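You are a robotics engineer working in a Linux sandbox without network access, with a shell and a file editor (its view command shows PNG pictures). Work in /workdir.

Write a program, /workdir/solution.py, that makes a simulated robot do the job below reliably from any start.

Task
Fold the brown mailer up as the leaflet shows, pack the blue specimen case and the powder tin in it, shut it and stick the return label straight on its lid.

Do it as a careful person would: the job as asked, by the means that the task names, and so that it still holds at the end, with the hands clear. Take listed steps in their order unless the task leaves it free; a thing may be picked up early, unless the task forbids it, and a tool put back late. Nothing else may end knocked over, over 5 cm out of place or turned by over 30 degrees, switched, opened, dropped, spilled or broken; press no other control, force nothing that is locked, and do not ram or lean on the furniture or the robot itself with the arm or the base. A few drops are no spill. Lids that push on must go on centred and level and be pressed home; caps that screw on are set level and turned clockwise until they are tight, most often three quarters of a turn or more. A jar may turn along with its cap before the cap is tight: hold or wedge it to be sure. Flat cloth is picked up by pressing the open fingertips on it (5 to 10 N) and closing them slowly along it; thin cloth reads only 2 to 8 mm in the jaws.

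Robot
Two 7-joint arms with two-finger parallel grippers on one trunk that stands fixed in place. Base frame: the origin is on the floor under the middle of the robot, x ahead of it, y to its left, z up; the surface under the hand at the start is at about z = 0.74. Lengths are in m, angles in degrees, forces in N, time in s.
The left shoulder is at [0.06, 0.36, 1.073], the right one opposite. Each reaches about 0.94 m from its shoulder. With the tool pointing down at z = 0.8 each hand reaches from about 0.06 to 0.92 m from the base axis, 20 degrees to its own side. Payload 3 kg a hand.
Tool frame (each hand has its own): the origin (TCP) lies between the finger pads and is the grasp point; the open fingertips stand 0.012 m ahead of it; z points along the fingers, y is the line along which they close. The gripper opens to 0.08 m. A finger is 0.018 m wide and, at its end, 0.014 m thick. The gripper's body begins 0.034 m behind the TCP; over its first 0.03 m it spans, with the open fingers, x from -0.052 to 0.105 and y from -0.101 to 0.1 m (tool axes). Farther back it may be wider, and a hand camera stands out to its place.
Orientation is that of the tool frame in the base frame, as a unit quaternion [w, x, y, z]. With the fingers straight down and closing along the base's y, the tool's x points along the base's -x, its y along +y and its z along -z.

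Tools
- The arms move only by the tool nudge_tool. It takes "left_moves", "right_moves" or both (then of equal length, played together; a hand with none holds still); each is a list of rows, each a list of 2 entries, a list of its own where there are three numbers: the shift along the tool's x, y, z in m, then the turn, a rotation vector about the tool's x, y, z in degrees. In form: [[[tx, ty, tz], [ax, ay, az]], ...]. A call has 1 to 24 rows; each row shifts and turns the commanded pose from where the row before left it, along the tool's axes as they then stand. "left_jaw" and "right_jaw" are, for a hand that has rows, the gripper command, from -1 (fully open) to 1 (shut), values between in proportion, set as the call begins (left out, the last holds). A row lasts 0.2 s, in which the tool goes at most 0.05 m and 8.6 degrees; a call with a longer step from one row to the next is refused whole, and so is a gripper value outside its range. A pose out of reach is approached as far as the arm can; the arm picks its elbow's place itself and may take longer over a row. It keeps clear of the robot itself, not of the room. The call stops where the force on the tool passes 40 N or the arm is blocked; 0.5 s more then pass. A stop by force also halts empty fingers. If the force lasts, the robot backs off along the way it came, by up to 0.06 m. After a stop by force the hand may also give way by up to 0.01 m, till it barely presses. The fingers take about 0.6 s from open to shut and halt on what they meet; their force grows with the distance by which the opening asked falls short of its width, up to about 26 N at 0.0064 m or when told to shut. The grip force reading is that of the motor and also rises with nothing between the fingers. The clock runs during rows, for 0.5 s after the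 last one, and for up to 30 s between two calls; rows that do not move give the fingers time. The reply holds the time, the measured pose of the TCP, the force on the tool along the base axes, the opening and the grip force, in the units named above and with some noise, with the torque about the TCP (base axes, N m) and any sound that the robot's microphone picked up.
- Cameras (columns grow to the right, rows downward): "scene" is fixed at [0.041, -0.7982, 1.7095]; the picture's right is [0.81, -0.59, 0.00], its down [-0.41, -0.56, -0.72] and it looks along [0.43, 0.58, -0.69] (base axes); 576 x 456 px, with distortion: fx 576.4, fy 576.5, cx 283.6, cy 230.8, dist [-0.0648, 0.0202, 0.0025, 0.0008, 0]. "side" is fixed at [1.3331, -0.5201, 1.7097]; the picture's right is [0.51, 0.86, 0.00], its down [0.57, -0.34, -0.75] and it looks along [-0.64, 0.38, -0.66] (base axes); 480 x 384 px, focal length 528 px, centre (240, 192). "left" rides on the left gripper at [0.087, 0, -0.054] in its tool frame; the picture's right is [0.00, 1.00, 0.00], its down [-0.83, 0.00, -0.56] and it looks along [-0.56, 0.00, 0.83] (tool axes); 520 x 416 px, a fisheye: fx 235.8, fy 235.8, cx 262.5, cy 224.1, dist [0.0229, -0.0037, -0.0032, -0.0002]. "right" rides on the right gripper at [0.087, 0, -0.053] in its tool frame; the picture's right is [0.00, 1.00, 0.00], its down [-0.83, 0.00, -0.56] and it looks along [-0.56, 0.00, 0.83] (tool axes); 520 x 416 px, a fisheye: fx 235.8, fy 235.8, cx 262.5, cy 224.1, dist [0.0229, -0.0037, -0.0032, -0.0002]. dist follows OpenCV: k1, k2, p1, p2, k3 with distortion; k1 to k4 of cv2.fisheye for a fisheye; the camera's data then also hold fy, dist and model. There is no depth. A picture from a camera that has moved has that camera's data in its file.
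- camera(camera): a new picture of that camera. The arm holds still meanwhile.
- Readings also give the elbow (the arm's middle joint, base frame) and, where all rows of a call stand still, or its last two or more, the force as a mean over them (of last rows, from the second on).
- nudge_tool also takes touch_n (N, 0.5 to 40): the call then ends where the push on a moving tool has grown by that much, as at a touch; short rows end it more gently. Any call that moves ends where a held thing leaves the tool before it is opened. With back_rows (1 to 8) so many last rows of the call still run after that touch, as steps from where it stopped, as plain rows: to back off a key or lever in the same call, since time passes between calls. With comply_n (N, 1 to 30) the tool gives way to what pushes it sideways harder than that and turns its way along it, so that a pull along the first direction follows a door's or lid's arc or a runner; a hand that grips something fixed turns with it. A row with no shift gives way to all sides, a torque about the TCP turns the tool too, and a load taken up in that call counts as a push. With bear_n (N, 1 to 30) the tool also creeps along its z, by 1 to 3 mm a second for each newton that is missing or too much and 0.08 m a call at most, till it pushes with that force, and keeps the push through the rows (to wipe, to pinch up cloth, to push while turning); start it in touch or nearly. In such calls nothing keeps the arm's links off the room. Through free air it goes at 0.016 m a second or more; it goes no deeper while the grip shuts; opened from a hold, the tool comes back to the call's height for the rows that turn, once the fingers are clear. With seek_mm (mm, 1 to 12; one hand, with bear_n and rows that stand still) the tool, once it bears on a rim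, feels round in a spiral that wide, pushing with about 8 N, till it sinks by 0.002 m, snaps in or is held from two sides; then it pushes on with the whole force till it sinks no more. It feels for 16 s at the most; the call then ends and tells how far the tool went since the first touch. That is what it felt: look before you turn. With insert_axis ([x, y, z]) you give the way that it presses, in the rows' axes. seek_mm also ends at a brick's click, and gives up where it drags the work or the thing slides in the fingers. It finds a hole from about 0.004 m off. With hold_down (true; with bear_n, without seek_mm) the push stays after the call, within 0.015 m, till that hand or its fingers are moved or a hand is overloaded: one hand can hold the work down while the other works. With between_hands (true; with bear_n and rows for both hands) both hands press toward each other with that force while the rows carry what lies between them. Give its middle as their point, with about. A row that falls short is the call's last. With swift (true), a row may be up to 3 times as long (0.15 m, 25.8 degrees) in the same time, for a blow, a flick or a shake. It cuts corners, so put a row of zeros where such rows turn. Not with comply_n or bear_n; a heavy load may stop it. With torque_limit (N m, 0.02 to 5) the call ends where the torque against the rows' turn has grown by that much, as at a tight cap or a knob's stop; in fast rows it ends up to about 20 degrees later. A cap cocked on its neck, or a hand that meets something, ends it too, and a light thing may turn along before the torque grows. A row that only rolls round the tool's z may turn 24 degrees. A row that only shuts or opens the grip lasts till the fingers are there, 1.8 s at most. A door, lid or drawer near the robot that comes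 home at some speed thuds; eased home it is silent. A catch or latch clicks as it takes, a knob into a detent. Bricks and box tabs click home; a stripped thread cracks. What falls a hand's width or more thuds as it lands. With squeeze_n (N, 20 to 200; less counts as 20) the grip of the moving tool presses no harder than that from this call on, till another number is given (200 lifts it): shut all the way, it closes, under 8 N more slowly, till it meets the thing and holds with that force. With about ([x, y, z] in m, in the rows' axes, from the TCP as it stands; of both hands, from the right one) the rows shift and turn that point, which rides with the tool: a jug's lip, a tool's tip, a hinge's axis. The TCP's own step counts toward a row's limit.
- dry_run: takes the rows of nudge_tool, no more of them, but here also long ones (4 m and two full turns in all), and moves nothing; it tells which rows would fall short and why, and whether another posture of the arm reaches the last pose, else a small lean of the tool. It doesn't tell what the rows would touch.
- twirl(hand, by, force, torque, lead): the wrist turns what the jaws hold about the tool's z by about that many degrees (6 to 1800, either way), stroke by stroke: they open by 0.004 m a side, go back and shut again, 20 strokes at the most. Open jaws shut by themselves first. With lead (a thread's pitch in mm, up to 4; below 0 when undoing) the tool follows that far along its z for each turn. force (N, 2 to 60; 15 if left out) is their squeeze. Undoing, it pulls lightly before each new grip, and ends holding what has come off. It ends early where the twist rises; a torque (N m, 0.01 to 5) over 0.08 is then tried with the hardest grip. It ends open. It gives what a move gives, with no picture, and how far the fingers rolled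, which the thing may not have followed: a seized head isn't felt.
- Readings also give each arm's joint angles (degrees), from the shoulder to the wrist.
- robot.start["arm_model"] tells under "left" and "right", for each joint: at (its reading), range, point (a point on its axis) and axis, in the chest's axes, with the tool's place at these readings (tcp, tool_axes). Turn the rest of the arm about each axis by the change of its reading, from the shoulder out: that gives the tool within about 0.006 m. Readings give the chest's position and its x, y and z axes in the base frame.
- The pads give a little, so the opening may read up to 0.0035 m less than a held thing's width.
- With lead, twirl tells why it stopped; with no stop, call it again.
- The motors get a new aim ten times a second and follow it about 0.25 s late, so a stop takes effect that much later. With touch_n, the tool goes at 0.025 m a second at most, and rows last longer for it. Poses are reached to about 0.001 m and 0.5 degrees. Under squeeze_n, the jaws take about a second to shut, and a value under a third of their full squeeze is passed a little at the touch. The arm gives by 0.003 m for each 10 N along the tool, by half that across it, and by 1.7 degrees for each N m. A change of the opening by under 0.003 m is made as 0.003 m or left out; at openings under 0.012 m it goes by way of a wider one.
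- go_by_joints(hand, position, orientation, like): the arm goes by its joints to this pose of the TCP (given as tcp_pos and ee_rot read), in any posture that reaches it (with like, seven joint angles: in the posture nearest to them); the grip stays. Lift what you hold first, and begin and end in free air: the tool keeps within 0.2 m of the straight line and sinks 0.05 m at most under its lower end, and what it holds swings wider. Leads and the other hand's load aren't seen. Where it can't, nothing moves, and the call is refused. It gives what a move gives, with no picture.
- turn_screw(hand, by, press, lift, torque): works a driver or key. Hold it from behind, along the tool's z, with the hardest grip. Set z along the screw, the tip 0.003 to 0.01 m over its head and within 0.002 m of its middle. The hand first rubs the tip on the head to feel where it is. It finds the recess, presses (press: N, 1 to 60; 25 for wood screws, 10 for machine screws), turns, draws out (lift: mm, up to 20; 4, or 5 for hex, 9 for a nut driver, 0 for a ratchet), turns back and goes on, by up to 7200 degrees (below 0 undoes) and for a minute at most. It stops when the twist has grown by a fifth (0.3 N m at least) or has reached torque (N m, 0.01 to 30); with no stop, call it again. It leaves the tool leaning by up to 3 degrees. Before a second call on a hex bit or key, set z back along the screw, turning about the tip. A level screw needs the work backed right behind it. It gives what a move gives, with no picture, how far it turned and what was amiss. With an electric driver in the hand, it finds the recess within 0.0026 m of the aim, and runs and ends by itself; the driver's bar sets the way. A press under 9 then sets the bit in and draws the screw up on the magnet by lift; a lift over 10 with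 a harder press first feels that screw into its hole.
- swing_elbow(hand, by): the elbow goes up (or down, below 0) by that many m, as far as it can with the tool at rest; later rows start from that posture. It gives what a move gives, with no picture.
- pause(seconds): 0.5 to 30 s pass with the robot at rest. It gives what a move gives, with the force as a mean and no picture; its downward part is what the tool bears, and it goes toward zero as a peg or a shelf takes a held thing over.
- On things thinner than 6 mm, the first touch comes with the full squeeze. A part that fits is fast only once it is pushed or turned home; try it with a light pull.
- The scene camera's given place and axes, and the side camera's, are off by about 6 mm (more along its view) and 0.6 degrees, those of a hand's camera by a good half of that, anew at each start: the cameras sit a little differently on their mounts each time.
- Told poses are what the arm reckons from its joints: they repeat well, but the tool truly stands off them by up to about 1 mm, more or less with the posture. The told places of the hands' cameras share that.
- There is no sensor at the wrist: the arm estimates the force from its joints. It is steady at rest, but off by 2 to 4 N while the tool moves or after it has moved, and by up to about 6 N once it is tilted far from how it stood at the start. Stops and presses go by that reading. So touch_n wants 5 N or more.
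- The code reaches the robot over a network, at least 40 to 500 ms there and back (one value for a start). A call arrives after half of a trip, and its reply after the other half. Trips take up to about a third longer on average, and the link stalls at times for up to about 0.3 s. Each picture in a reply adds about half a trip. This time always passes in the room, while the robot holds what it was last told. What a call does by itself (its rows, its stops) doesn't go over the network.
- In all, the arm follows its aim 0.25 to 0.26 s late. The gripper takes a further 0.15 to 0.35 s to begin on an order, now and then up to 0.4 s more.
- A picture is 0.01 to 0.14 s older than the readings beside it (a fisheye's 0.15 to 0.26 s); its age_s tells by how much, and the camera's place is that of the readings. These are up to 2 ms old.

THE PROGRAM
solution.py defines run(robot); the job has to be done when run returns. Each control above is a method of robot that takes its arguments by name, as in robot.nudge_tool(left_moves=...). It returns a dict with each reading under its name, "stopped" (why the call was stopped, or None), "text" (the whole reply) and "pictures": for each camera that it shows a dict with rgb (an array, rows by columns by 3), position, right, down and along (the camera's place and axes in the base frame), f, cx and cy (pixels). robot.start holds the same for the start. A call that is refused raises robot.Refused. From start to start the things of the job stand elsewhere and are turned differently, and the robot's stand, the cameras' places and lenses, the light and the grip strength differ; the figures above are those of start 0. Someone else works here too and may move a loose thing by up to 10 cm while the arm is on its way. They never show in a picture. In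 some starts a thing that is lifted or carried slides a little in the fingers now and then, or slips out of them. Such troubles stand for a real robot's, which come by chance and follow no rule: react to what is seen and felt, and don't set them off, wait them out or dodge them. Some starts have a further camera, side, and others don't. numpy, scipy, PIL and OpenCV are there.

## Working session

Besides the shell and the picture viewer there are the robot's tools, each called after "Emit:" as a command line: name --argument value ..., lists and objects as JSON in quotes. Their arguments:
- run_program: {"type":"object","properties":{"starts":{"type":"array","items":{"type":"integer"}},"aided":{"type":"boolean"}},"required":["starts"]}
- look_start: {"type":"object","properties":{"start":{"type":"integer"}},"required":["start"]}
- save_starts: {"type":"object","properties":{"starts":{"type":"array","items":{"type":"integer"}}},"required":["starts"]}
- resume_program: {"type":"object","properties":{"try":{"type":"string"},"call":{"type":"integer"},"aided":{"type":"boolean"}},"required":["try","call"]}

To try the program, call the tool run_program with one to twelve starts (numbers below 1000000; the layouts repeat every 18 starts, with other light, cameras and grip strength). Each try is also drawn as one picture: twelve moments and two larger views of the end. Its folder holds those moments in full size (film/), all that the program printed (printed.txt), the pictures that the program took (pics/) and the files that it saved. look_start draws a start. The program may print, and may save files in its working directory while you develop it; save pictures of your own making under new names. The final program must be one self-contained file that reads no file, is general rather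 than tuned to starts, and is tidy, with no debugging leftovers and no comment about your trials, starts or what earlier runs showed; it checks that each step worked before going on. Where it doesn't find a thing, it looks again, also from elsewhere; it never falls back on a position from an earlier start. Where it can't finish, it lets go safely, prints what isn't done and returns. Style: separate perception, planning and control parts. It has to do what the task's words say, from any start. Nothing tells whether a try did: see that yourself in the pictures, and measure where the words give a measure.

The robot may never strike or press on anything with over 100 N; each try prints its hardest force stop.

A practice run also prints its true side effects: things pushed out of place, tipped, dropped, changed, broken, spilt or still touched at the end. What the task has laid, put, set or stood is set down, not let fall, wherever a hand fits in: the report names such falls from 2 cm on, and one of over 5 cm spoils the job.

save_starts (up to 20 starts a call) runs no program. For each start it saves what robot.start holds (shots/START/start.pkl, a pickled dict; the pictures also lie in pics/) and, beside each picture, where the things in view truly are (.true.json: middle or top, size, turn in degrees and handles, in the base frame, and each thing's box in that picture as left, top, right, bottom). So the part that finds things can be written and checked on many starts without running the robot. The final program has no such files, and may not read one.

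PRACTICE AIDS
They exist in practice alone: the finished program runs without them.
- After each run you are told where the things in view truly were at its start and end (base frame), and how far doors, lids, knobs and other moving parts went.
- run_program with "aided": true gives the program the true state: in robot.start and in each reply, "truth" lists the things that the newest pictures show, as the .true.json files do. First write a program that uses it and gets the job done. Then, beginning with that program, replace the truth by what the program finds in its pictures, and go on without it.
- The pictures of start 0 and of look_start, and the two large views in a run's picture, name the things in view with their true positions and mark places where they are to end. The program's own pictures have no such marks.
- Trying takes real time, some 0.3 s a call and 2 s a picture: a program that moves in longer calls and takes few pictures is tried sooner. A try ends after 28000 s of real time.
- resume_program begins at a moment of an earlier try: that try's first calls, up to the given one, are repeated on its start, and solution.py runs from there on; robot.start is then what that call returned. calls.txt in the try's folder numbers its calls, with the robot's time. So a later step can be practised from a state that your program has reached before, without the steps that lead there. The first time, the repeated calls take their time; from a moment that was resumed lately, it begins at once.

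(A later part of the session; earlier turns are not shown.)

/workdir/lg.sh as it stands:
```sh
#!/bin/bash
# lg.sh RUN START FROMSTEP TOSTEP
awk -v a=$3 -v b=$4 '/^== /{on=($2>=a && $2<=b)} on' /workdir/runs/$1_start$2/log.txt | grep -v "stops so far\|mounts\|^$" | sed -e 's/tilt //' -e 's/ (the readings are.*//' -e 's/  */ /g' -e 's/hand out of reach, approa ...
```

Emit:
run_program --starts '[6,1,7,4,10,14]' --aided true

```text
start 6: the program ran to its end; ended at 1001 s after 520 calls; force stops 0; side effects: none; picture: runs/054_start6/film.png
truly, at the start (base frame, m): brown mailer middle [0.563, 0.092, 0.741], turned -93.0 degrees; blue specimen case middle [0.526, 0.421, 0.749], turned -94.0 degrees; brown mailer inside top [0.567, 0.092, 0.743], turned -93.0 degrees; powder tin middle [0.701, 0.422, 0.749], turned -114.0 degrees; return label middle [0.601, -0.215, 0.816], turned -95.0 degrees; brown mailer right front ear middle [0.477, -0.012, 0.741], turned to -0.0 degrees (shut 90.0, open 0.0); brown mailer right wall top middle [0.556, -0.063, 0.741], turned to -0.0 degrees (shut 90.0, open 0.0); brown mailer right inner wall middle [0.555, -0.097, 0.741], turned to -0.0 degrees (shut 90.0, open 0.0); brown mailer right outer wall middle [0.558, -0.028, 0.741], turned to -0.0 degrees (shut 90.0, open 0.0); brown mailer front wall middle [0.481, 0.096, 0.741], turned to 0.0 degrees (shut 90.0, open 0.0); brown mailer right back ear middle [0.64, -0.019, 0.741], turned to 0.0 degrees (shut 90.0, open 0.0); label feeder middle [0.644, -0.219, 0.777], turned -95.0 degrees; brown mailer left front ear middle [0.487, 0.203, 0.741], turned to -0.0 degrees (shut 90.0, open 0.0); brown mailer back wall middle [0.646, 0.088, 0.741], turned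 to -0.0 degrees (shut 90.0, open 0.0); brown mailer left inner wall middle [0.572, 0.281, 0.741], turned to -0.0 degrees (shut 90.0, open 0.0); brown mailer left wall top middle [0.57, 0.247, 0.741], turned to -0.0 degrees (shut 90.0, open 0.0)
truly, at the end (base frame, m): brown mailer middle [0.471, 0.131, 0.741], turned -92.0 degrees; blue specimen case middle [0.468, 0.157, 0.752], turned -1.0 degrees; brown mailer inside top [0.475, 0.13, 0.743], turned -92.0 degrees; return label middle [0.475, 0.133, 0.804], turned -93.0 degrees; label feeder middle [0.644, -0.219, 0.777], turned -95.0 degrees; brown mailer left wall top middle [0.474, 0.216, 0.804], turned to 94.2 degrees (shut 90.0, open 0.0); brown mailer right wall top middle [0.467, 0.045, 0.805], turned to 90.2 degrees (shut 90.0, open 0.0); brown mailer left back ear middle [0.502, 0.215, 0.771], turned to 89.5 degrees (shut 90.0, open 0.0); brown mailer right back ear middle [0.495, 0.044, 0.771], turned to 89.5 degrees (shut 90.0, open 0.0); brown mailer left outer wall middle [0.474, 0.219, 0.773], turned to 89.6 degrees (shut 90.0, open 0.0); brown mailer left inner wall middle [0.474, 0.212, 0.773], turned to 85.2 degrees (shut 90.0, open 0.0); brown mailer left lid wing middle [0.475, 0.204, 0.779], turned to 99.1 degrees (shut 90.0, open 0.0); brown mailer right outer wall middle [0.467, 0.042, 0.773], turned to 89.6 degrees (shut 90.0, open 0.0); brown mailer right inner wall middle [0.467, 0.049, 0.774], turned to 89.2 degrees (shut 90.0, open 0.0); brown mailer right lid wing middle [0.469, 0.059, 0.78], turned to 103.2 degrees (shut 90.0, open 0.0); brown mailer left front ear middle [0.445, 0.217, 0.772], turned to 89.4 degrees (shut 90.0, open 0.0)
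truly, parts that move: brown mailer right front ear turns from 90 (shut) to 0 (open) degrees: -0 at the start, -4.1 to 151.8 on the way, 89.4 at the end; brown mailer right wall top turns from 90 (shut) to 0 (open) degrees: -0 at the start, -0 to 92.7 on the way, 90.2 at the end; brown mailer right inner wall turns from 90 (shut) to 0 (open) degrees: -0 at the start, -0 to 110 on the way, 89.2 at the end; brown mailer right outer wall turns from 90 (shut) to 0 (open) degrees: -0 at the start, -3.4 to 90.4 on the way, 89.6 at the end; brown mailer front wall turns from 90 (shut) to 0 (open) degrees: 0 at the start, -47.6 to 137.8 on the way, 89.3 at the end; brown mailer right back ear turns from 90 (shut) to 0 (open) degrees: 0 at the start, 0 to 145 on the way, 89.5 at the end; brown mailer left front ear turns from 90 (shut) to 0 (open) degrees: -0 at the start, -4.1 to 152.2 on the way, 89.4 at the end; brown mailer back wall turns from 90 (shut) to 0 (open) degrees: -0 at the start, -0 to 130 on the way, 91.1 at the end

start 1: the program ran to its end; ended at 766 s after 427 calls; force stops 3, the hardest at 41 N; side effects: none; picture: runs/054_start1/film.png
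truly, at the start (base frame, m): brown mailer middle [0.562, -0.078, 0.741], turned -59.0 degrees; blue specimen case middle [0.58, 0.231, 0.749], turned -116.0 degrees; brown mailer inside top [0.565, -0.076, 0.743], turned -59.0 degrees; powder tin middle [0.715, 0.282, 0.749], turned -90.0 degrees; return label middle [0.619, -0.363, 0.816], turned -76.0 degrees; label feeder middle [0.661, -0.352, 0.777], turned -76.0 degrees; brown mailer left lid wing middle [0.651, 0.092, 0.741], turned to 0.0 degrees (shut 90.0, open 0.0); brown mailer left back ear middle [0.576, 0.056, 0.741], turned to 0.0 degrees (shut 90.0, open 0.0); brown mailer right front ear middle [0.547, -0.212, 0.741], turned to -0.0 degrees (shut 90.0, open 0.0); brown mailer right inner wall middle [0.658, -0.24, 0.741], turned to -0.0 degrees (shut 90.0, open 0.0); brown mailer right wall top middle [0.641, -0.211, 0.741], turned to -0.0 degrees (shut 90.0, open 0.0); brown mailer left inner wall middle [0.465, 0.084, 0.741], turned to -0.0 degrees (shut 90.0, open 0.0); brown mailer right outer wall middle [0.623, -0.181, 0.741], turned to -0.0 degrees (shut 90.0, open 0.0); brown mailer left wall top middle [0.482, 0.055, 0.741], turned to -0.0 degrees (shut 90.0, open 0.0); brown mailer left outer wall middle [0.5, 0.025, 0.741], turned to -0.0 degrees (shut 90.0, open 0.0); brown mailer lid middle [0.703, 0.007, 0.741], turned to -0.0 degrees (shut 90.0, open 0.0)
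truly, at the end (base frame, m): brown mailer middle [0.448, -0.373, 0.741], turned -105.0 degrees; blue specimen case middle [0.568, 0.244, 0.749], turned -118.0 degrees; brown mailer inside top [0.451, -0.374, 0.743], turned -105.0 degrees; powder tin middle [0.715, 0.282, 0.749], turned -90.0 degrees; return label middle [0.619, -0.363, 0.816], turned -76.0 degrees; brown mailer right lid wing middle [0.472, -0.484, 0.854], turned to 5.4 degrees (shut 90.0, open 0.0); brown mailer tuck flap middle [0.503, -0.389, 0.932], turned to 0.2 degrees (shut 90.0, open 0.0); brown mailer lid middle [0.5, -0.388, 0.854], turned to -1.4 degrees (shut 90.0, open 0.0); brown mailer right wall top middle [0.425, -0.456, 0.804], turned to 92.9 degrees (shut 90.0, open 0.0); brown mailer right back ear middle [0.453, -0.463, 0.772], turned to 89.4 degrees (shut 90.0, open 0.0); brown mailer right outer wall middle [0.424, -0.459, 0.773], turned to 89.6 degrees (shut 90.0, open 0.0); brown mailer right inner wall middle [0.426, -0.452, 0.774], turned to 86.5 degrees (shut 90.0, open 0.0); brown mailer back wall middle [0.498, -0.387, 0.773], turned to 89.0 degrees (shut 90.0, open 0.0); brown mailer right front ear middle [0.397, -0.448, 0.772], turned to 89.4 degrees (shut 90.0, open 0.0); brown mailer left lid wing middle [0.499, -0.306, 0.855], turned to 84.8 degrees (shut 90.0, open 0.0); label feeder middle [0.661, -0.352, 0.777], turned -76.0 degrees
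truly, parts that move: brown mailer left lid wing turns from 90 (shut) to 0 (open) degrees: 0 at the start, -0.4 to 164.2 on the way, 84.8 at the end; brown mailer left back ear turns from 90 (shut) to 0 (open) degrees: 0 at the start, -2.3 to 144.7 on the way, 89.4 at the end; brown mailer right front ear turns from 90 (shut) to 0 (open) degrees: -0 at the start, -2.3 to 151.5 on the way, 89.4 at the end; brown mailer right inner wall turns from 90 (shut) to 0 (open) degrees: -0 at the start, -0 to 109.3 on the way, 86.5 at the end; brown mailer right wall top turns from 90 (shut) to 0 (open) degrees: -0 at the start, -0 to 98.6 on the way, 92.9 at the end; brown mailer left inner wall turns from 90 (shut) to 0 (open) degrees: -0 at the start, -13.1 to 109.4 on the way, 85.3 at the end; brown mailer right outer wall turns from 90 (shut) to 0 (open) degrees: -0 at the start, -3.4 to 90.6 on the way, 89.6 at the end; brown mailer left wall top turns from 90 (shut) to 0 (open) degrees: -0 at the start, -24 to 99.4 on the way, 94 at the end
TROUBLE 8 do(8) the left hand was stopped in row 1 (left hand): the force on the tool passed its limit at 41 N (the

start 7: the program ran to its end; ended at 971 s after 520 calls; force stops 0; side effects: none; picture: runs/054_start7/film.png
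truly, at the start (base frame, m): brown mailer middle [0.57, -0.049, 0.741], turned -91.0 degrees; blue specimen case middle [0.552, 0.262, 0.749], turned -121.0 degrees; brown mailer inside top [0.574, -0.049, 0.743], turned -91.0 degrees; powder tin middle [0.689, 0.281, 0.749], turned -68.0 degrees; return label middle [0.618, -0.381, 0.816], turned -107.0 degrees; brown mailer right front ear middle [0.487, -0.155, 0.741], turned to -0.0 degrees (shut 90.0, open 0.0); brown mailer right wall top middle [0.567, -0.204, 0.741], turned to -0.0 degrees (shut 90.0, open 0.0); brown mailer right outer wall middle [0.568, -0.169, 0.741], turned to -0.0 degrees (shut 90.0, open 0.0); brown mailer right inner wall middle [0.566, -0.238, 0.741], turned to -0.0 degrees (shut 90.0, open 0.0); brown mailer front wall middle [0.488, -0.047, 0.741], turned to 0.0 degrees (shut 90.0, open 0.0); brown mailer right back ear middle [0.65, -0.158, 0.741], turned to 0.0 degrees (shut 90.0, open 0.0); brown mailer back wall middle [0.653, -0.051, 0.741], turned to -0.0 degrees (shut 90.0, open 0.0); brown mailer left inner wall middle [0.574, 0.14, 0.741], turned to -0.0 degrees (shut 90.0, open 0.0); label feeder middle [0.659, -0.394, 0.777], turned -107.0 degrees; brown mailer right lid wing middle [0.732, -0.153, 0.741], turned to 0.0 degrees (shut 90.0, open 0.0); brown mailer left wall top middle [0.574, 0.106, 0.741], turned to -0.0 degrees (shut 90.0, open 0.0)
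truly, at the end (base frame, m): brown mailer middle [0.465, -0.044, 0.741], turned -92.0 degrees; blue specimen case middle [0.467, -0.015, 0.752], turned 0.0 degrees; brown mailer inside top [0.469, -0.044, 0.743], turned -92.0 degrees; powder tin middle [0.456, -0.07, 0.752], turned -69.0 degrees; return label middle [0.465, -0.043, 0.804], turned -91.0 degrees; label feeder middle [0.659, -0.394, 0.777], turned -107.0 degrees; brown mailer left wall top middle [0.468, 0.042, 0.804], turned to 93.3 degrees (shut 90.0, open 0.0); brown mailer right wall top middle [0.463, -0.129, 0.805], turned to 90.2 degrees (shut 90.0, open 0.0); brown mailer left back ear middle [0.496, 0.041, 0.771], turned to 89.5 degrees (shut 90.0, open 0.0); brown mailer right back ear middle [0.491, -0.129, 0.771], turned to 89.5 degrees (shut 90.0, open 0.0); brown mailer left outer wall middle [0.468, 0.045, 0.773], turned to 89.6 degrees (shut 90.0, open 0.0); brown mailer right outer wall middle [0.463, -0.132, 0.773], turned to 89.6 degrees (shut 90.0, open 0.0); brown mailer left inner wall middle [0.468, 0.038, 0.773], turned to 86.0 degrees (shut 90.0, open 0.0); brown mailer right inner wall middle [0.463, -0.125, 0.774], turned to 89.1 degrees (shut 90.0, open 0.0); brown mailer left lid wing middle [0.469, 0.03, 0.779], turned to 99.0 degrees (shut 90.0, open 0.0); brown mailer right lid wing middle [0.465, -0.115, 0.78], turned to 103.3 degrees (shut 90.0, open 0.0)
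truly, parts that move: brown mailer right front ear turns from 90 (shut) to 0 (open) degrees: -0 at the start, -1.7 to 151.8 on the way, 89.4 at the end; brown mailer right wall top turns from 90 (shut) to 0 (open) degrees: -0 at the start, -0 to 96.9 on the way, 90.2 at the end; brown mailer right outer wall turns from 90 (shut) to 0 (open) degrees: -0 at the start, -3.7 to 90.4 on the way, 89.6 at the end; brown mailer right inner wall turns from 90 (shut) to 0 (open) degrees: -0 at the start, -0 to 110.8 on the way, 89.1 at the end; brown mailer front wall turns from 90 (shut) to 0 (open) degrees: 0 at the start, -47.3 to 135.8 on the way, 89.3 at the end; brown mailer right back ear turns from 90 (shut) to 0 (open) degrees: 0 at the start, 0 to 155.1 on the way, 89.5 at the end; brown mailer back wall turns from 90 (shut) to 0 (open) degrees: -0 at the start, -0 to 139.2 on the way, 91.1 at the end; brown mailer left inner wall turns from 90 (shut) to 0 (open) degrees: -0 at the start, -13.2 to 110.7 on the way, 86 at the end

start 4: the program ran to its end; ended at 993 s after 571 calls; force stops 0; side effects: none; picture: runs/054_start4/film.png
truly, at the start (base frame, m): brown mailer middle [0.583, -0.022, 0.741], turned -88.0 degrees; blue specimen case middle [0.539, 0.28, 0.749], turned -106.0 degrees; brown mailer inside top [0.587, -0.022, 0.743], turned -88.0 degrees; powder tin middle [0.678, 0.24, 0.749], turned -88.0 degrees; return label middle [0.605, -0.377, 0.816], turned -83.0 degrees; label feeder middle [0.647, -0.372, 0.777], turned -83.0 degrees; brown mailer right inner wall middle [0.589, -0.211, 0.741], turned to -0.0 degrees (shut 90.0, open 0.0); brown mailer right wall top middle [0.588, -0.177, 0.741], turned to -0.0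 degrees (shut 90.0, open 0.0); brown mailer left inner wall middle [0.576, 0.167, 0.741], turned to -0.0 degrees (shut 90.0, open 0.0); brown mailer right outer wall middle [0.587, -0.142, 0.741], turned to -0.0 degrees (shut 90.0, open 0.0); brown mailer right back ear middle [0.668, -0.127, 0.741], turned to 0.0 degrees (shut 90.0, open 0.0); brown mailer left wall top middle [0.578, 0.133, 0.741], turned to -0.0 degrees (shut 90.0, open 0.0); brown mailer right lid wing middle [0.751, -0.116, 0.741], turned to 0.0 degrees (shut 90.0, open 0.0); brown mailer left outer wall middle [0.579, 0.098, 0.741], turned to -0.0 degrees (shut 90.0, open 0.0); brown mailer right front ear middle [0.505, -0.132, 0.741], turned to -0.0 degrees (shut 90.0, open 0.0); brown mailer left front ear middle [0.498, 0.083, 0.741], turned to -0.0 degrees (shut 90.0, open 0.0)
truly, at the end (base frame, m): brown mailer middle [0.471, -0.029, 0.741], turned -92.0 degrees; blue specimen case middle [0.47, -0.002, 0.752], turned -1.0 degrees; brown mailer inside top [0.475, -0.029, 0.743], turned -92.0 degrees; powder tin middle [0.459, -0.055, 0.752], turned -92.0 degrees; return label middle [0.468, -0.031, 0.804], turned -93.0 degrees; label feeder middle [0.647, -0.372, 0.777], turned -83.0 degrees; brown mailer left wall top middle [0.474, 0.056, 0.804], turned to 94.7 degrees (shut 90.0, open 0.0); brown mailer right wall top middle [0.468, -0.115, 0.804], turned to 90.7 degrees (shut 90.0, open 0.0); brown mailer left back ear middle [0.502, 0.055, 0.771], turned to 89.5 degrees (shut 90.0, open 0.0); brown mailer right back ear middle [0.496, -0.115, 0.771], turned to 89.5 degrees (shut 90.0, open 0.0); brown mailer left outer wall middle [0.474, 0.059, 0.773], turned to 89.6 degrees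 (shut 90.0, open 0.0); brown mailer right outer wall middle [0.468, -0.118, 0.773], turned to 89.6 degrees (shut 90.0, open 0.0); brown mailer left inner wall middle [0.474, 0.052, 0.773], turned to 84.6 degrees (shut 90.0, open 0.0); brown mailer left lid wing middle [0.475, 0.044, 0.779], turned to 98.6 degrees (shut 90.0, open 0.0); brown mailer right inner wall middle [0.468, -0.111, 0.774], turned to 88.7 degrees (shut 90.0, open 0.0); brown mailer left front ear middle [0.445, 0.057, 0.772], turned to 89.4 degrees (shut 90.0, open 0.0)
truly, parts that move: brown mailer right inner wall turns from 90 (shut) to 0 (open) degrees: -0 at the start, -0 to 110 on the way, 88.7 at the end; brown mailer right wall top turns from 90 (shut) to 0 (open) degrees: -0 at the start, -0 to 98.4 on the way, 90.7 at the end; brown mailer left inner wall turns from 90 (shut) to 0 (open) degrees: -0 at the start, -0 to 109.3 on the way, 84.6 at the end; brown mailer right outer wall turns from 90 (shut) to 0 (open) degrees: -0 at the start, -3.4 to 90.4 on the way, 89.6 at the end; brown mailer right back ear turns from 90 (shut) to 0 (open) degrees: 0 at the start, 0 to 154.7 on the way, 89.5 at the end; brown mailer left wall top turns from 90 (shut) to 0 (open) degrees: -0 at the start, -0.4 to 99.6 on the way, 94.7 at the end; brown mailer right lid wing turns from 90 (shut) to 0 (open) degrees: 0 at the start, 0 to 172 on the way, 103.2 at the end; brown mailer left outer wall turns from 90 (shut) to 0 (open) degrees: -0 at the start, -3 to 90.4 on the way, 89.6 at the end

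start 10: the program ran to its end; ended at 920 s after 519 calls; force stops 0; side effects: none; picture: runs/054_start10/film.png
truly, at the start (base frame, m): brown mailer middle [0.542, -0.048, 0.741], turned -106.0 degrees; blue specimen case middle [0.508, 0.288, 0.749], turned -77.0 degrees; brown mailer inside top [0.546, -0.049, 0.743], turned -106.0 degrees; powder tin middle [0.656, 0.321, 0.749], turned -121.0 degrees; return label middle [0.528, -0.351, 0.816], turned -82.0 degrees; brown mailer left inner wall middle [0.593, 0.134, 0.741], turned to -0.0 degrees (shut 90.0, open 0.0); brown mailer right inner wall middle [0.491, -0.23, 0.741], turned to -0.0 degrees (shut 90.0, open 0.0); brown mailer right wall top middle [0.5, -0.197, 0.741], turned to -0.0 degrees (shut 90.0, open 0.0); brown mailer left front ear middle [0.492, 0.077, 0.741], turned to -0.0 degrees (shut 90.0, open 0.0); label feeder middle [0.57, -0.344, 0.777], turned -82.0 degrees; brown mailer right outer wall middle [0.51, -0.164, 0.741], turned to -0.0 degrees (shut 90.0, open 0.0); brown mailer left wall top middle [0.584, 0.101, 0.741], turned to -0.0 degrees (shut 90.0, open 0.0); brown mailer right front ear middle [0.435, -0.13, 0.741], turned to -0.0 degrees (shut 90.0, open 0.0); brown mailer left outer wall middle [0.574, 0.067, 0.741], turned to -0.0 degrees (shut 90.0, open 0.0); brown mailer right back ear middle [0.592, -0.174, 0.741], turned to 0.0 degrees (shut 90.0, open 0.0); brown mailer front wall middle [0.462, -0.026, 0.741], turned to 0.0 degrees (shut 90.0, open 0.0)
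truly, at the end (base frame, m): brown mailer middle [0.459, -0.012, 0.741], turned -93.0 degrees; blue specimen case middle [0.462, 0.014, 0.752], turned -2.0 degrees; brown mailer inside top [0.463, -0.012, 0.743], turned -93.0 degrees; return label middle [0.456, -0.01, 0.804], turned -94.0 degrees; label feeder middle [0.57, -0.344, 0.777], turned -82.0 degrees; brown mailer left wall top middle [0.463, 0.073, 0.804], turned to 93.7 degrees (shut 90.0, open 0.0); brown mailer right wall top middle [0.454, -0.097, 0.804], turned to 92.1 degrees (shut 90.0, open 0.0); brown mailer left back ear middle [0.491, 0.071, 0.771], turned to 89.5 degrees (shut 90.0, open 0.0); brown mailer right back ear middle [0.483, -0.099, 0.771], turned to 89.5 degrees (shut 90.0, open 0.0); brown mailer left outer wall middle [0.463, 0.076, 0.773], turned to 89.6 degrees (shut 90.0, open 0.0); brown mailer right outer wall middle [0.454, -0.101, 0.773], turned to 89.6 degrees (shut 90.0, open 0.0); brown mailer left inner wall middle [0.463, 0.069, 0.773], turned to 85.6 degrees (shut 90.0, open 0.0); brown mailer left lid wing middle [0.464, 0.061, 0.779], turned to 98.9 degrees (shut 90.0, open 0.0); brown mailer right inner wall middle [0.455, -0.093, 0.774], turned to 87.2 degrees (shut 90.0, open 0.0); brown mailer right lid wing middle [0.457, -0.084, 0.78], turned to 103.3 degrees (shut 90.0, open 0.0); brown mailer left front ear middle [0.434, 0.074, 0.772], turned to 89.4 degrees (shut 90.0, open 0.0)
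truly, parts that move: brown mailer left inner wall turns from 90 (shut) to 0 (open) degrees: -0 at the start, -0 to 110.4 on the way, 85.6 at the end; brown mailer right inner wall turns from 90 (shut) to 0 (open) degrees: -0 at the start, -0 to 109.5 on the way, 87.2 at the end; brown mailer right wall top turns from 90 (shut) to 0 (open) degrees: -0 at the start, -0 to 98.7 on the way, 92.1 at the end; brown mailer left front ear turns from 90 (shut) to 0 (open) degrees: -0 at the start, -6.1 to 150.2 on the way, 89.4 at the end; brown mailer right outer wall turns from 90 (shut) to 0 (open) degrees: -0 at the start, -3.6 to 90.4 on the way, 89.6 at the end; brown mailer left wall top turns from 90 (shut) to 0 (open) degrees: -0 at the start, -0.4 to 99.4 on the way, 93.7 at the end; brown mailer right front ear turns from 90 (shut) to 0 (open) degrees: -0 at the start, -6.1 to 150.6 on the way, 89.4 at the end; brown mailer left outer wall turns from 90 (shut) to 0 (open) degrees: -0 at the start, -2.9 to 90.4 on the way, 89.6 at the end

start 14: the program ran to its end; ended at 980 s after 519 calls; force stops 0; side effects: none; picture: runs/054_start14/film.png
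truly, at the start (base frame, m): brown mailer middle [0.495, -0.035, 0.741], turned -95.0 degrees; blue specimen case middle [0.518, 0.273, 0.749], turned -87.0 degrees; brown mailer inside top [0.499, -0.036, 0.743], turned -95.0 degrees; powder tin middle [0.621, 0.27, 0.749], turned -93.0 degrees; return label middle [0.547, -0.391, 0.816], turned -85.0 degrees; brown mailer right inner wall middle [0.477, -0.223, 0.741], turned to -0.0 degrees (shut 90.0, open 0.0); brown mailer right wall top middle [0.48, -0.19, 0.741], turned to -0.0 degrees (shut 90.0, open 0.0); brown mailer right outer wall middle [0.484, -0.155, 0.741], turned to -0.0 degrees (shut 90.0, open 0.0); brown mailer right back ear middle [0.566, -0.15, 0.741], turned to 0.0 degrees (shut 90.0, open 0.0); label feeder middle [0.59, -0.387, 0.777], turned -85.0 degrees; brown mailer right lid wing middle [0.649, -0.15, 0.741], turned to 0.0 degrees (shut 90.0, open 0.0); brown mailer right front ear middle [0.404, -0.135, 0.741], turned to -0.0 degrees (shut 90.0, open 0.0); brown mailer left inner wall middle [0.512, 0.153, 0.741], turned to -0.0 degrees (shut 90.0, open 0.0); brown mailer back wall middle [0.577, -0.043, 0.741], turned to -0.0 degrees (shut 90.0, open 0.0); brown mailer left wall top middle [0.509, 0.119, 0.741], turned to -0.0 degrees (shut 90.0, open 0.0); brown mailer lid middle [0.658, -0.051, 0.741], turned to -0.0 degrees (shut 90.0, open 0.0)
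truly, at the end (base frame, m): brown mailer middle [0.459, -0.039, 0.741], turned -91.0 degrees; blue specimen case middle [0.46, -0.012, 0.752], turned 0.0 degrees; brown mailer inside top [0.463, -0.039, 0.743], turned -91.0 degrees; powder tin middle [0.451, -0.065, 0.752], turned -93.0 degrees; return label middle [0.457, -0.037, 0.804], turned -91.0 degrees; label feeder middle [0.59, -0.387, 0.777], turned -85.0 degrees; brown mailer left wall top middle [0.461, 0.047, 0.804], turned to 93.9 degrees (shut 90.0, open 0.0); brown mailer right wall top middle [0.457, -0.124, 0.804], turned to 90.5 degrees (shut 90.0, open 0.0); brown mailer left back ear middle [0.489, 0.046, 0.771], turned to 89.5 degrees (shut 90.0, open 0.0); brown mailer right back ear middle [0.485, -0.124, 0.771], turned to 89.5 degrees (shut 90.0, open 0.0); brown mailer left outer wall middle [0.461, 0.05, 0.773], turned to 89.6 degrees (shut 90.0, open 0.0); brown mailer right outer wall middle [0.457, -0.127, 0.773], turned to 89.6 degrees (shut 90.0, open 0.0); brown mailer left inner wall middle [0.46, 0.043, 0.773], turned to 85.4 degrees (shut 90.0, open 0.0); brown mailer right inner wall middle [0.457, -0.12, 0.774], turned to 88.8 degrees (shut 90.0, open 0.0); brown mailer left lid wing middle [0.462, 0.035, 0.779], turned to 98.8 degrees (shut 90.0, open 0.0); brown mailer right lid wing middle [0.459, -0.11, 0.78], turned to 103.3 degrees (shut 90.0, open 0.0)
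truly, parts that move: brown mailer right inner wall turns from 90 (shut) to 0 (open) degrees: -0 at the start, -0 to 110.1 on the way, 88.8 at the end; brown mailer right wall top turns from 90 (shut) to 0 (open) degrees: -0 at the start, -0 to 99.5 on the way, 90.5 at the end; brown mailer right outer wall turns from 90 (shut) to 0 (open) degrees: -0 at the start, -3.4 to 90.4 on the way, 89.6 at the end; brown mailer right back ear turns from 90 (shut) to 0 (open) degrees: 0 at the start, 0 to 149.4 on the way, 89.5 at the end; brown mailer right lid wing turns from 90 (shut) to 0 (open) degrees: 0 at the start, 0 to 172 on the way, 103.3 at the end; brown mailer right front ear turns from 90 (shut) to 0 (open) degrees: -0 at the start, -2.9 to 152.3 on the way, 89.4 at the end; brown mailer left inner wall turns from 90 (shut) to 0 (open) degrees: -0 at the start, -12.9 to 109.8 on the way, 85.4 at the end; brown mailer back wall turns from 90 (shut) to 0 (open) degrees: -0 at the start, -0 to 130.5 on the way, 91.1 at the end
```

```bash
cd /workdir; for s in 6 1 7 4 10 14; do echo "# $s"; awk '/^== /{st=$2} /^Trouble/{print st,$0}' runs/054_start$s/log.txt | cut -c1-150; done; ./lg.sh 054 1 8 8 210
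```

```text
# 6
# 1
7 Trouble: the right hand was stopped in row 5 (right hand): the force on the tool passed its limit at 40 N (the readings are from after the stop); th
8 Trouble: the case did not go down into the box.
8 Trouble: the left hand was stopped in row 1 (left hand): the force on the tool passed its limit at 41 N (the readings are from after the stop); the 
8 Trouble: the case did not go down into the box.
8 Trouble: the left hand was stopped in row 1 (left hand): the force on the tool passed its limit at 41 N (the readings are from after the stop); the 
# 7
# 4
8 Trouble: the case is not where it seemed to be.
9 Trouble: the left hand lost what it held.
# 10
# 14
== 8 do(8)
 SEEN 22 case err 1.5 2.2 yaw -116/-116
 SEEN 23 near case [ 0.1 -1.9 0. ]
picked t581 c318 466 -55 -1.6 0 rw=5 rwt=93 lbe=89 rbe=89 low=90 row=90 liw=88 lwt=91 riw=86 F [ 1 -2 1] [3 2 1] w 47.9 39.9 z 8.0 180.2
in t590 c322 470 -128 -5.0 0 lwt=93 lfe=89 low=90 liw=86 lbe=89 lw=80 rw=5 fw=89 bw=89 F [ 1 0 -1] [2 3 0] w 50.5 39.9 z 56.8 180.2 case [ 5. 32. 69.] -1.0 25
trouble t590 c322 470 -128 -5.0 0 lwt=93 lfe=89 low=90 liw=86 lbe=89 lw=80 rw=5 fw=89 bw=89 F [ 1 0 -1] [2 3 0] w 50.5 39.9 z 56.8 180.2 case [ 5. 32. 69.] -1.0 25
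 J [ 62 28 -17 125 16 29 32] [ 13 6 -15 135 51 50 -129]
Trouble: the case did not go down into the box.
 SEEN 24 locate q=0.95 err -0.1 3.2 -0.6 fw=90/-99 bw=90/-99 l=-3/-1 lfe=82/-99 lbe=86/-99 lw=20/81 low=90/-99 lwt=90/93 liw=90/-99 rfe=85/89 rbe=87/89 row=88/90 rwt=91/93 riw=90/86
 SEEN 25 locate q=0.88 err -4.3 -0.0 -1.2 fw=92/-99 bw=86/-99 l=2/-1 lfe=82/-99 lbe=86/89 lw=79/81 low=90/-99 lwt=91/93 liw=90/-99 rfe=83/89 rbe=87/89 row=93/90 rwt=91/93 riw=90/86
 SEEN 26 case err 0.6 1.3 yaw -121/-121
 SEEN 27 near case [ 0.1 -2.9 0. ]
picked t635 c351 470 -133 -6.0 0 rw=5 rwt=93 rbe=89 row=90 riw=86 rfe=89 bw=89 lbe=89 F [1 0 0] [2 1 0] w 47.9 79.9 z 8.9 180.5
 STOP stopped in row 1 (left hand): the force on the tool passed its limit at 41 N
trouble t642 c354 466 -211 -8.0 0 lwt=94 low=90 lfe=90 liw=86 lbe=90 lw=83 rw=5 fw=89 bw=89 F [0 1 0] [2 2 1] w 50.5 79.9 z 62.3 180.5 case [ 5. 28. 70.] -7.0 17
 J [ 68 35 -20 112 20 36 29] [ -2 4 -3 136 15 41 -106]
Trouble: the left hand was stopped in row 1 (left hand): the force on the tool passed its limit at 41 N
 SEEN 28 locate q=0.96 err -0.9 3.2 -0.1 fw=90/-99 bw=89/-99 l=-2/-1 lfe=81/-99 lbe=86/-99 lw=79/83 low=89/-99 lwt=91/94 liw=90/-99 rfe=83/89 rbe=87/89 row=88/90 rwt=91/93 riw=90/86
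 SEEN 29 locate q=0.82 err -4.9 0.3 -0.4 fw=92/-99 bw=84/-99 l=4/-1 lfe=81/-99 lbe=86/89 lw=82/83 low=89/-99 lwt=91/94 liw=90/-99 rfe=84/89 rbe=87/89 row=91/90 rwt=91/93 riw=90/86
 SEEN 30 case err 1.7 1.4 yaw -119/-119
 SEEN 31 near case [ 0.1 -1.9 0. ]
picked t686 c383 466 -214 -9.0 0 rw=5 rwt=93 rbe=89 row=90 riw=86 rfe=89 bw=89 fw=89 F [ 1 -1 -1] [1 2 0] w 47.9 79.9 z 8.1 181.6 label [ 180. -122. 76.] -76.0 0
in t694 c386 458 -290 -12.0 0 lwt=94 lfe=90 low=90 liw=85 lbe=90 lw=84 fw=89 rw=5 bw=89 F [0 1 1] [1 2 0] w 50.5 79.9 z 57.7 181.7 label [ 180. -122. 76.] -76.0 0 case [ 4. 29. 69.] -10.0 22
trouble t694 c386 458 -290 -12.0 0 lwt=94 lfe=90 low=90 liw=85 lbe=90 lw=84 fw=89 rw=5 bw=89 F [0 1 1] [1 2 0] w 50.5 79.9 z 57.7 181.7 label [ 180. -122. 76.] -76.0 0 case [ 4. 29. 69.] -10.0 22
 J [ 71 44 -19 96 20 42 32] [ -10 5 -3 134 14 44 -114]
Trouble: the case did not go down into the box.
 SEEN 32 locate q=0.94 err -0.1 3.3 -0.1 fw=90/-99 bw=90/89 l=-2/-1 lfe=81/-99 lbe=86/-99 lw=82/84 low=89/-99 lwt=91/94 liw=90/-99 rfe=84/-99 rbe=87/89 row=86/90 rwt=91/93 riw=90/86
 SEEN 33 locate q=0.84 err 1.1 -1.4 -0.3 fw=86/-99 bw=90/-99 l=-2/-1 lfe=81/-99 lbe=86/-99 lw=81/84 low=89/90 lwt=91/94 liw=90/-99 rfe=84/89 rbe=87/89 row=86/90 rwt=91/93 riw=90/86
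 SEEN 34 case err 0.9 1.6 yaw -118/-118
 SEEN 35 near case [ 0.1 -1.9 0. ]
picked t738 c415 457 -294 -12.0 0 rw=5 rwt=93 rbe=89 row=90 riw=86 rfe=89 bw=89 lw=84 F [-1 -1 0] [1 0 0] w 47.9 79.9 z 9.2 180.5 label [172. -33. 76.] -76.0 0
 STOP stopped in row 1 (left hand): the force on the tool passed its limit at 41 N
trouble t745 c417 448 -372 -15.0 0 lwt=94 low=90 lfe=89 liw=85 lw=91 lbe=89 fw=89 rw=5 bw=89 F [ 0 0 -1] [2 1 0] w 48.8 79.9 z 69.4 180.4 label [172. -33. 76.] -76.0 0 case [ 3. 23. 73.] -12.0 9
 J [ 71 54 -18 76 19 52 36] [ -19 9 -4 129 13 47 -122]
Trouble: the left hand was stopped in row 1 (left hand): the force on the tool passed its limit at 41 N
trouble t766 c427 448 -373 -15.0 0 rw=5 rwt=93 rbe=89 row=90 riw=86 bw=89 rfe=89 lw=85 F [0 0 0] [2 2 1] w 61.1 79.9 z 179.3 180.3 label [172. -33. 76.] -76.0 0
 J [ 36 24 5 106 -3 49 -76] [ -19 8 -4 129 13 47 -122]
TROUBLE the left hand was stopped in row 1 (left hand): the force on the tool passed its limit at 41 N
```

View /workdir/runs/054_start1/film.png

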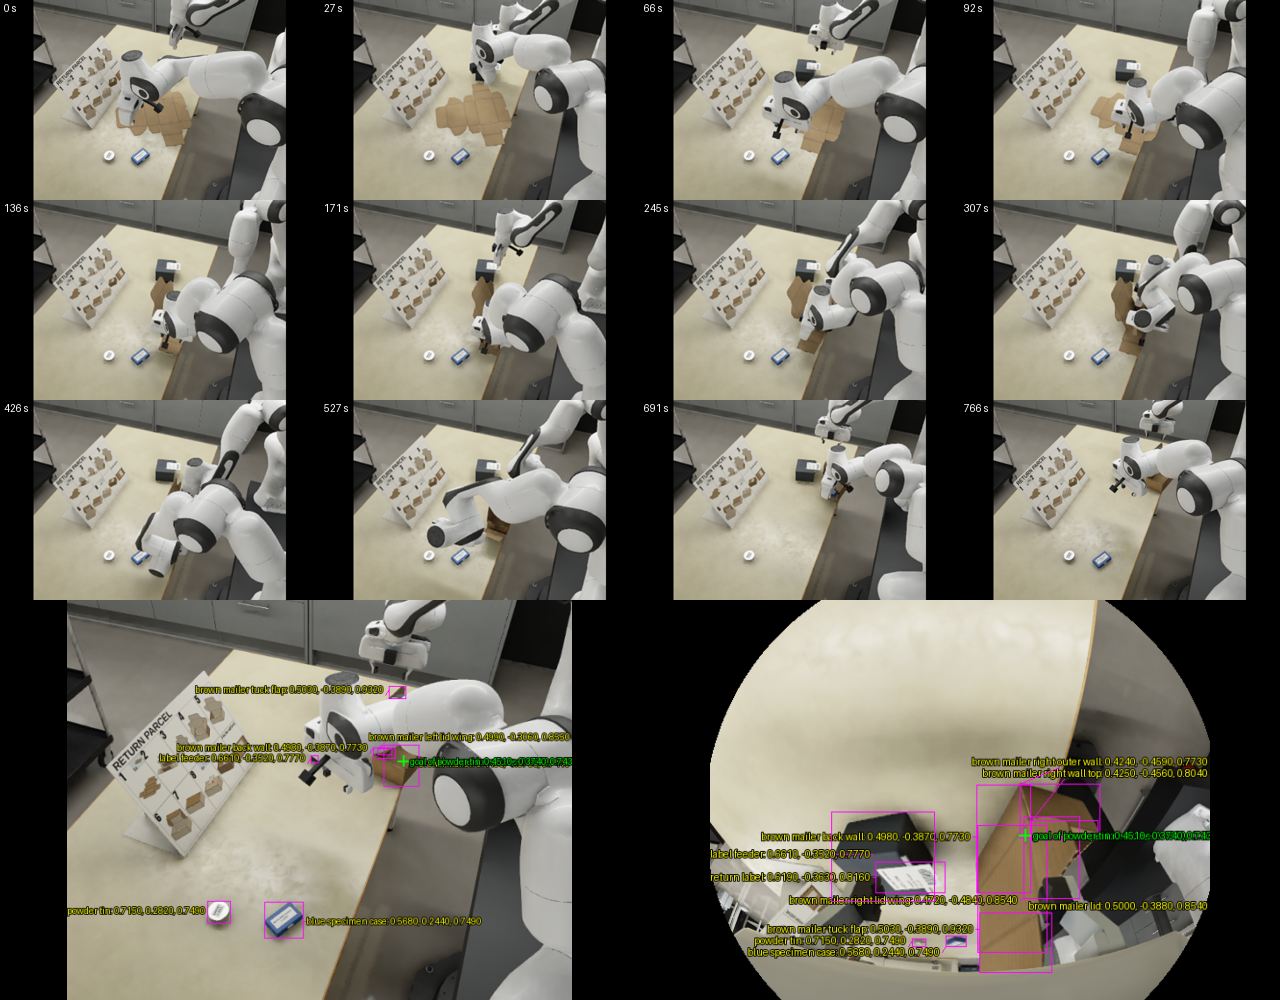

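```bash
cd /workdir && ./lg.sh 054 1 6 7 200; echo; ./lg.sh 054 14 7 7 200
```

```text
== 6 do(6)
 SEEN 14 locate q=0.82 err -3.0 -1.6 0.1 fw=76/-99 bw=66/-99 l=-2/0 lfe=81/-99 lbe=86/81 rfe=85/85 rbe=84/82 row=47/46 rwt=-0/1 riw=2/1
holding t382 c206 469 -54 -0.3 0 fw=88 rfe=85 row=45 rbe=82 bw=65 lfe=84 lbe=81 F [ 0 0 -1] [-1 -2 6] w 39.9 3.0 z 179.8 36.6
 SEEN 15 locate q=0.70 err -0.4 1.5 -0.0 fw=89/88 bw=67/65 l=-3/0 lfe=80/84 lbe=85/81 rfe=85/85 rbe=87/82 row=41/45 rwt=-2/1 riw=0/1
touch t398 c214 469 -54 -0.3 0 fw=88 lbe=81 rfe=85 lfe=84 lw=13 row=45 rbe=82 bw=64 F [1 2 2] [ 0 -1 1] w 44.9 3.0 z 73.1 36.6
press t405 c216 469 -54 -0.0 0 fw=87 lfe=82 lbe=80 rfe=85 lw=13 row=45 rbe=82 bw=86 F [ 4 3 23] [-1 -3 0] w 42.9 3.0 z 70.2 36.6
half t416 c221 469 -53 -0.0 0 rwt=10 lfe=84 riw=8 lbe=81 row=90 rfe=90 lw=13 rbe=90 rw=5 F [ 2 3 24] [0 1 1] w 43.6 54.8 z 70.2 67.4
over t417 c222 469 -53 -0.0 0 rwt=49 riw=12 row=90 rfe=90 lfe=84 lbe=82 rbe=90 lw=13 rw=5 F [ 2 3 24] [2 0 1] w 43.6 54.8 z 70.2 68.4
22 t421 c226 469 -54 -0.0 0 riw=60 row=90 rfe=90 rwt=98 rbe=90 lfe=84 lbe=82 lw=13 fw=86 F [ 2 3 24] [1 2 3] w 43.6 27.7 z 70.2 23.8
pinch t426 c227 469 -54 -0.0 0 riw=109 row=90 rfe=90 rwt=71 rbe=90 lfe=84 lbe=82 lw=13 fw=86 F [ 1 4 25] [ 0 -3 0] w 43.6 9.2 z 70.2 26.1
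 * nudge heard: click
bear t428 c228 469 -54 -0.0 0 row=90 riw=95 rfe=90 rwt=85 rbe=90 lfe=84 lbe=82 lw=13 fw=86 F [ 2 3 23] [-5 -7 26] w 42.9 9.6 z 70.2 20.1
palm t433 c230 469 -54 0.3 0 riw=89 row=90 rfe=90 rwt=91 rbe=90 lfe=84 lbe=82 lw=13 fw=86 F [ 3 3 23] [-6 -3 30] w 42.9 14.5 z 70.1 19.5
rolled t437 c232 469 -54 0.0 0 lfe=84 lbe=82 lw=13 fw=86 bw=88 rw=5 F [ 1 4 25] [0 1 2] w 42.6 24.4 z 70.1 181.7
unbraced t440 c233 469 -54 0.0 0 lw=13 lfe=84 lbe=81 rw=5 rwt=91 F [ 1 1 -1] [0 0 2] w 44.9 24.4 z 133.9 181.0
 SEEN 16 locate q=0.82 err -2.8 -0.1 -0.5 fw=90/-99 bw=92/-99 l=-7/0 lfe=78/-99 lbe=85/-99 rfe=85/89 rbe=87/89 row=91/90 rwt=90/91 riw=90/89
== 7 do(7)
 SEEN 17 locate q=0.80 err -2.9 0.1 -0.3 fw=90/-99 bw=92/-99 l=-8/0 lfe=80/-99 lbe=85/-99 rfe=85/89 rbe=87/89 row=91/90 rwt=90/91 riw=90/89
holding t458 c247 467 -54 -1.0 0 rfe=89 rwt=91 riw=89 row=90 fw=88 rbe=89 bw=88 rw=5 lfe=84 lbe=81 F [1 2 0] [-2 2 10] w 44.9 3.0 z 180.4 42.7
under t465 c251 471 -53 -0.7 23 rfe=89 rwt=91 riw=88 row=90 fw=89 rbe=89 liw=4 lwt=5 bw=88 rw=5 low=8 F [ 2 2 -1] [0 1 1] w 79.9 3.0 z 38.5 79.8
 STOP stopped in row 5 (right hand): the force on the tool passed its limit at 40 N
trouble t467 c252 468 -53 -1.3 1 rfe=89 rwt=92 riw=88 row=90 fw=89 rbe=89 liw=7 lwt=8 bw=88 rw=5 low=15 F [ 1 1 -2] [ 1 1 -1] w 79.9 3.0 z 38.2 43.4
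 J [ 12 16 9 153 98 39 16] [ 44 18 -12 146 100 32 -151]
Trouble: the right hand was stopped in row 5 (right hand): the force on the tool passed its limit at 40 N
 SEEN 18 locate q=0.91 err -0.7 1.0 0.6 fw=90/-99 bw=90/88 l=-4/0 lfe=79/84 lbe=85/81 lw=12/13 rfe=85/-99 rbe=87/89 row=89/90 rwt=91/92 riw=90/-99
 SEEN 19 locate q=0.79 err -3.3 -0.2 -0.5 fw=91/-99 bw=89/-99 l=-2/0 lfe=81/-99 lbe=86/-99 lw=10/13 rfe=85/89 rbe=87/89 row=90/90 rwt=91/92 riw=90/88
 SEEN 20 locate q=0.83 err -3.5 -0.0 -0.4 fw=91/-99 bw=90/-99 l=-3/0 lfe=82/-99 lbe=86/-99 lw=9/13 rfe=85/89 rbe=87/89 row=91/90 rwt=91/92 riw=90/88
holding t505 c278 465 -55 -1.0 1 rfe=89 rwt=92 riw=88 row=90 fw=89 rbe=89 bw=88 rw=5 lfe=84 lbe=81 F [ 1 1 -1] [-1 2 8] w 79.9 3.0 z 180.7 42.6
under t514 c282 470 -54 -1.6 23 rfe=89 rwt=92 riw=87 row=90 fw=89 rbe=89 liw=3 lwt=3 bw=88 rw=5 low=10 F [ 2 2 -1] [0 1 0] w 79.9 3.0 z 38.2 79.5
68 t517 c284 466 -54 -2.0 2 rfe=89 rwt=93 riw=86 row=90 fw=89 liw=6 rbe=89 lwt=7 lfe=87 low=62 bw=88 F [ 1 1 -1] [0 2 8] w 79.9 3.0 z 92.2 42.4
up t524 c287 467 -56 -2.3 2 rfe=89 rwt=93 riw=86 row=90 lfe=89 fw=89 lwt=-24 low=84 rbe=89 liw=-13 lbe=89 F [ 1 8 -2] [-1 -3 8] w 79.9 3.0 z 45.3 42.4
back t527 c288 466 -55 -2.0 1 rfe=89 rwt=93 riw=86 row=90 fw=89 rbe=89 bw=88 rw=5 lfe=84 lbe=83 F [ 1 2 -1] [-1 0 8] w 79.9 3.0 z 180.2 42.1
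half t534 c291 467 -58 -2.9 1 rfe=89 liw=4 low=90 rwt=93 riw=86 lfe=90 row=90 fw=89 lbe=90 lw=89 F [1 6 2] [ 1 -4 8] w 54.8 3.0 z 67.9 42.4
over t536 c292 467 -58 -2.6 1 lwt=50 liw=11 rfe=89 low=90 lfe=90 rwt=93 riw=86 lbe=90 row=90 fw=89 lw=164 F [1 4 0] [ 1 -4 7] w 54.8 3.0 z 67.3 42.4
22 t540 c296 466 -55 -1.9 0 liw=60 low=90 lfe=90 lwt=99 rfe=89 lbe=90 rwt=93 riw=86 row=90 fw=88 rbe=89 F [ 1 -1 3] [2 1 8] w 28.7 3.0 z 23.7 42.5
pinch t544 c297 466 -54 -1.6 0 liw=109 low=90 lfe=90 lwt=71 rfe=89 lbe=90 rwt=93 riw=86 row=90 fw=88 rbe=89 F [-2 0 0] [3 2 8] w 9.2 3.0 z 25.2 42.5
 * nudge heard: click
bear t547 c298 467 -54 -1.6 0 low=90 liw=97 lfe=90 lwt=83 rfe=89 lbe=90 rwt=93 riw=86 row=90 fw=88 rbe=89 F [-9 5 29] [4 2 7] w 9.2 3.0 z 21.4 42.4
palm t552 c300 467 -55 -1.9 0 liw=88 low=90 lfe=90 lwt=91 rfe=89 lbe=90 rwt=93 riw=86 row=90 fw=88 rbe=89 F [-6 1 31] [5 2 6] w 15.2 3.0 z 19.6 42.4
rolled t557 c302 466 -55 -2.0 1 rfe=89 rwt=93 riw=86 row=90 fw=89 rbe=89 bw=89 rw=5 lfe=89 liw=88 F [0 1 0] [2 2 8] w 23.8 3.0 z 179.7 42.1
 SEEN 21 locate q=0.96 err -0.2 1.6 -0.4 fw=89/-99 bw=92/-99 l=-6/-1 lfe=82/89 lbe=86/89 lw=17/85 low=89/90 lwt=90/91 liw=90/88 rfe=85/-99 rbe=87/-99 row=88/-99 rwt=91/93 riw=90/-99

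== 7 do(7)
 SEEN 17 locate q=0.89 err -0.2 1.9 -0.2 fw=88/-99 bw=94/-99 l=-7/0 lfe=92/-99 lbe=83/-99 rfe=89/89 rbe=84/89 row=89/90 rwt=90/91 riw=90/89
holding t507 c247 456 -46 1.0 0 rfe=89 rwt=91 riw=89 fw=88 row=90 rbe=89 bw=89 rw=4 lfe=82 lbe=82 F [-1 -3 0] [-3 2 10] w 44.8 3.0 z 180.4 43.1
under t514 c251 460 -45 1.0 22 rfe=89 rwt=91 riw=89 fw=90 row=90 rbe=89 liw=4 lwt=5 bw=89 rw=4 low=8 F [-1 2 -1] [-2 -3 2] w 79.8 3.0 z 38.4 79.1
68 t518 c253 456 -45 1.0 1 rfe=89 rwt=91 riw=89 fw=89 row=90 liw=6 rbe=89 lwt=7 lfe=87 low=62 bw=89 F [0 2 0] [-1 -2 10] w 79.8 3.0 z 91.7 42.7
up t526 c256 457 -47 0.7 1 rfe=89 rwt=91 riw=89 lfe=89 fw=89 row=90 lwt=-25 low=84 rbe=89 liw=-13 lbe=89 F [-1 5 -1] [-2 -6 10] w 79.8 3.0 z 45.3 42.8
back t529 c257 457 -46 1.0 1 rfe=89 rwt=91 riw=89 fw=89 row=90 rbe=89 bw=89 rw=4 lfe=84 lbe=84 F [-2 -3 -1] [-2 -5 11] w 79.8 3.0 z 180.1 42.8
half t537 c260 457 -47 -0.0 0 lwt=6 rfe=89 liw=6 low=90 lfe=90 rwt=91 riw=89 fw=88 row=90 lbe=90 lw=6 F [-1 -1 0] [-1 -3 10] w 54.7 3.0 z 67.2 42.7
over t538 c261 457 -47 0.6 0 lwt=48 liw=12 rfe=89 low=90 lfe=90 rwt=91 riw=89 lbe=90 fw=88 row=90 lw=6 F [-2 0 0] [-1 -4 11] w 54.7 3.0 z 68.1 42.7
22 t543 c265 456 -45 1.0 0 liw=60 low=90 lfe=90 lwt=99 rfe=89 lbe=90 rwt=91 riw=89 fw=88 row=90 rbe=89 F [ 0 -3 3] [-1 -2 11] w 28.5 3.0 z 23.9 42.6
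pinch t548 c266 456 -45 1.0 0 liw=110 low=90 lfe=90 lwt=70 rfe=89 lbe=90 rwt=91 riw=89 fw=88 row=90 rbe=89 F [ 2 -4 -1] [-1 -1 10] w 9.1 3.0 z 25.7 42.6
 * nudge heard: click
bear t550 c267 456 -45 1.0 0 low=90 liw=90 lfe=90 lwt=90 lbe=90 rfe=89 rwt=91 riw=89 fw=88 row=90 rbe=89 F [-6 4 32] [ 0 -1 9] w 9.5 3.0 z 19.3 42.7
palm t555 c269 456 -45 1.0 0 liw=89 low=90 lfe=90 lwt=91 lbe=90 rfe=89 rwt=91 riw=89 fw=88 row=90 rbe=89 F [-8 3 29] [ 1 -1 10] w 14.4 3.0 z 19.2 42.6
rolled t561 c271 456 -45 1.0 1 rfe=89 rwt=91 riw=89 fw=89 row=90 rbe=89 bw=89 rw=4 lfe=89 liw=89 F [ 0 -2 0] [-3 -3 12] w 24.3 3.0 z 180.6 42.6
 SEEN 18 locate q=0.87 err 0.3 2.9 0.3 fw=84/-99 bw=93/-99 l=-6/-0 lfe=92/89 lbe=83/89 low=94/90 lwt=90/91 liw=90/89 rfe=88/-99 rbe=84/-99 row=88/-99 rwt=90/91 riw=90/-99
```

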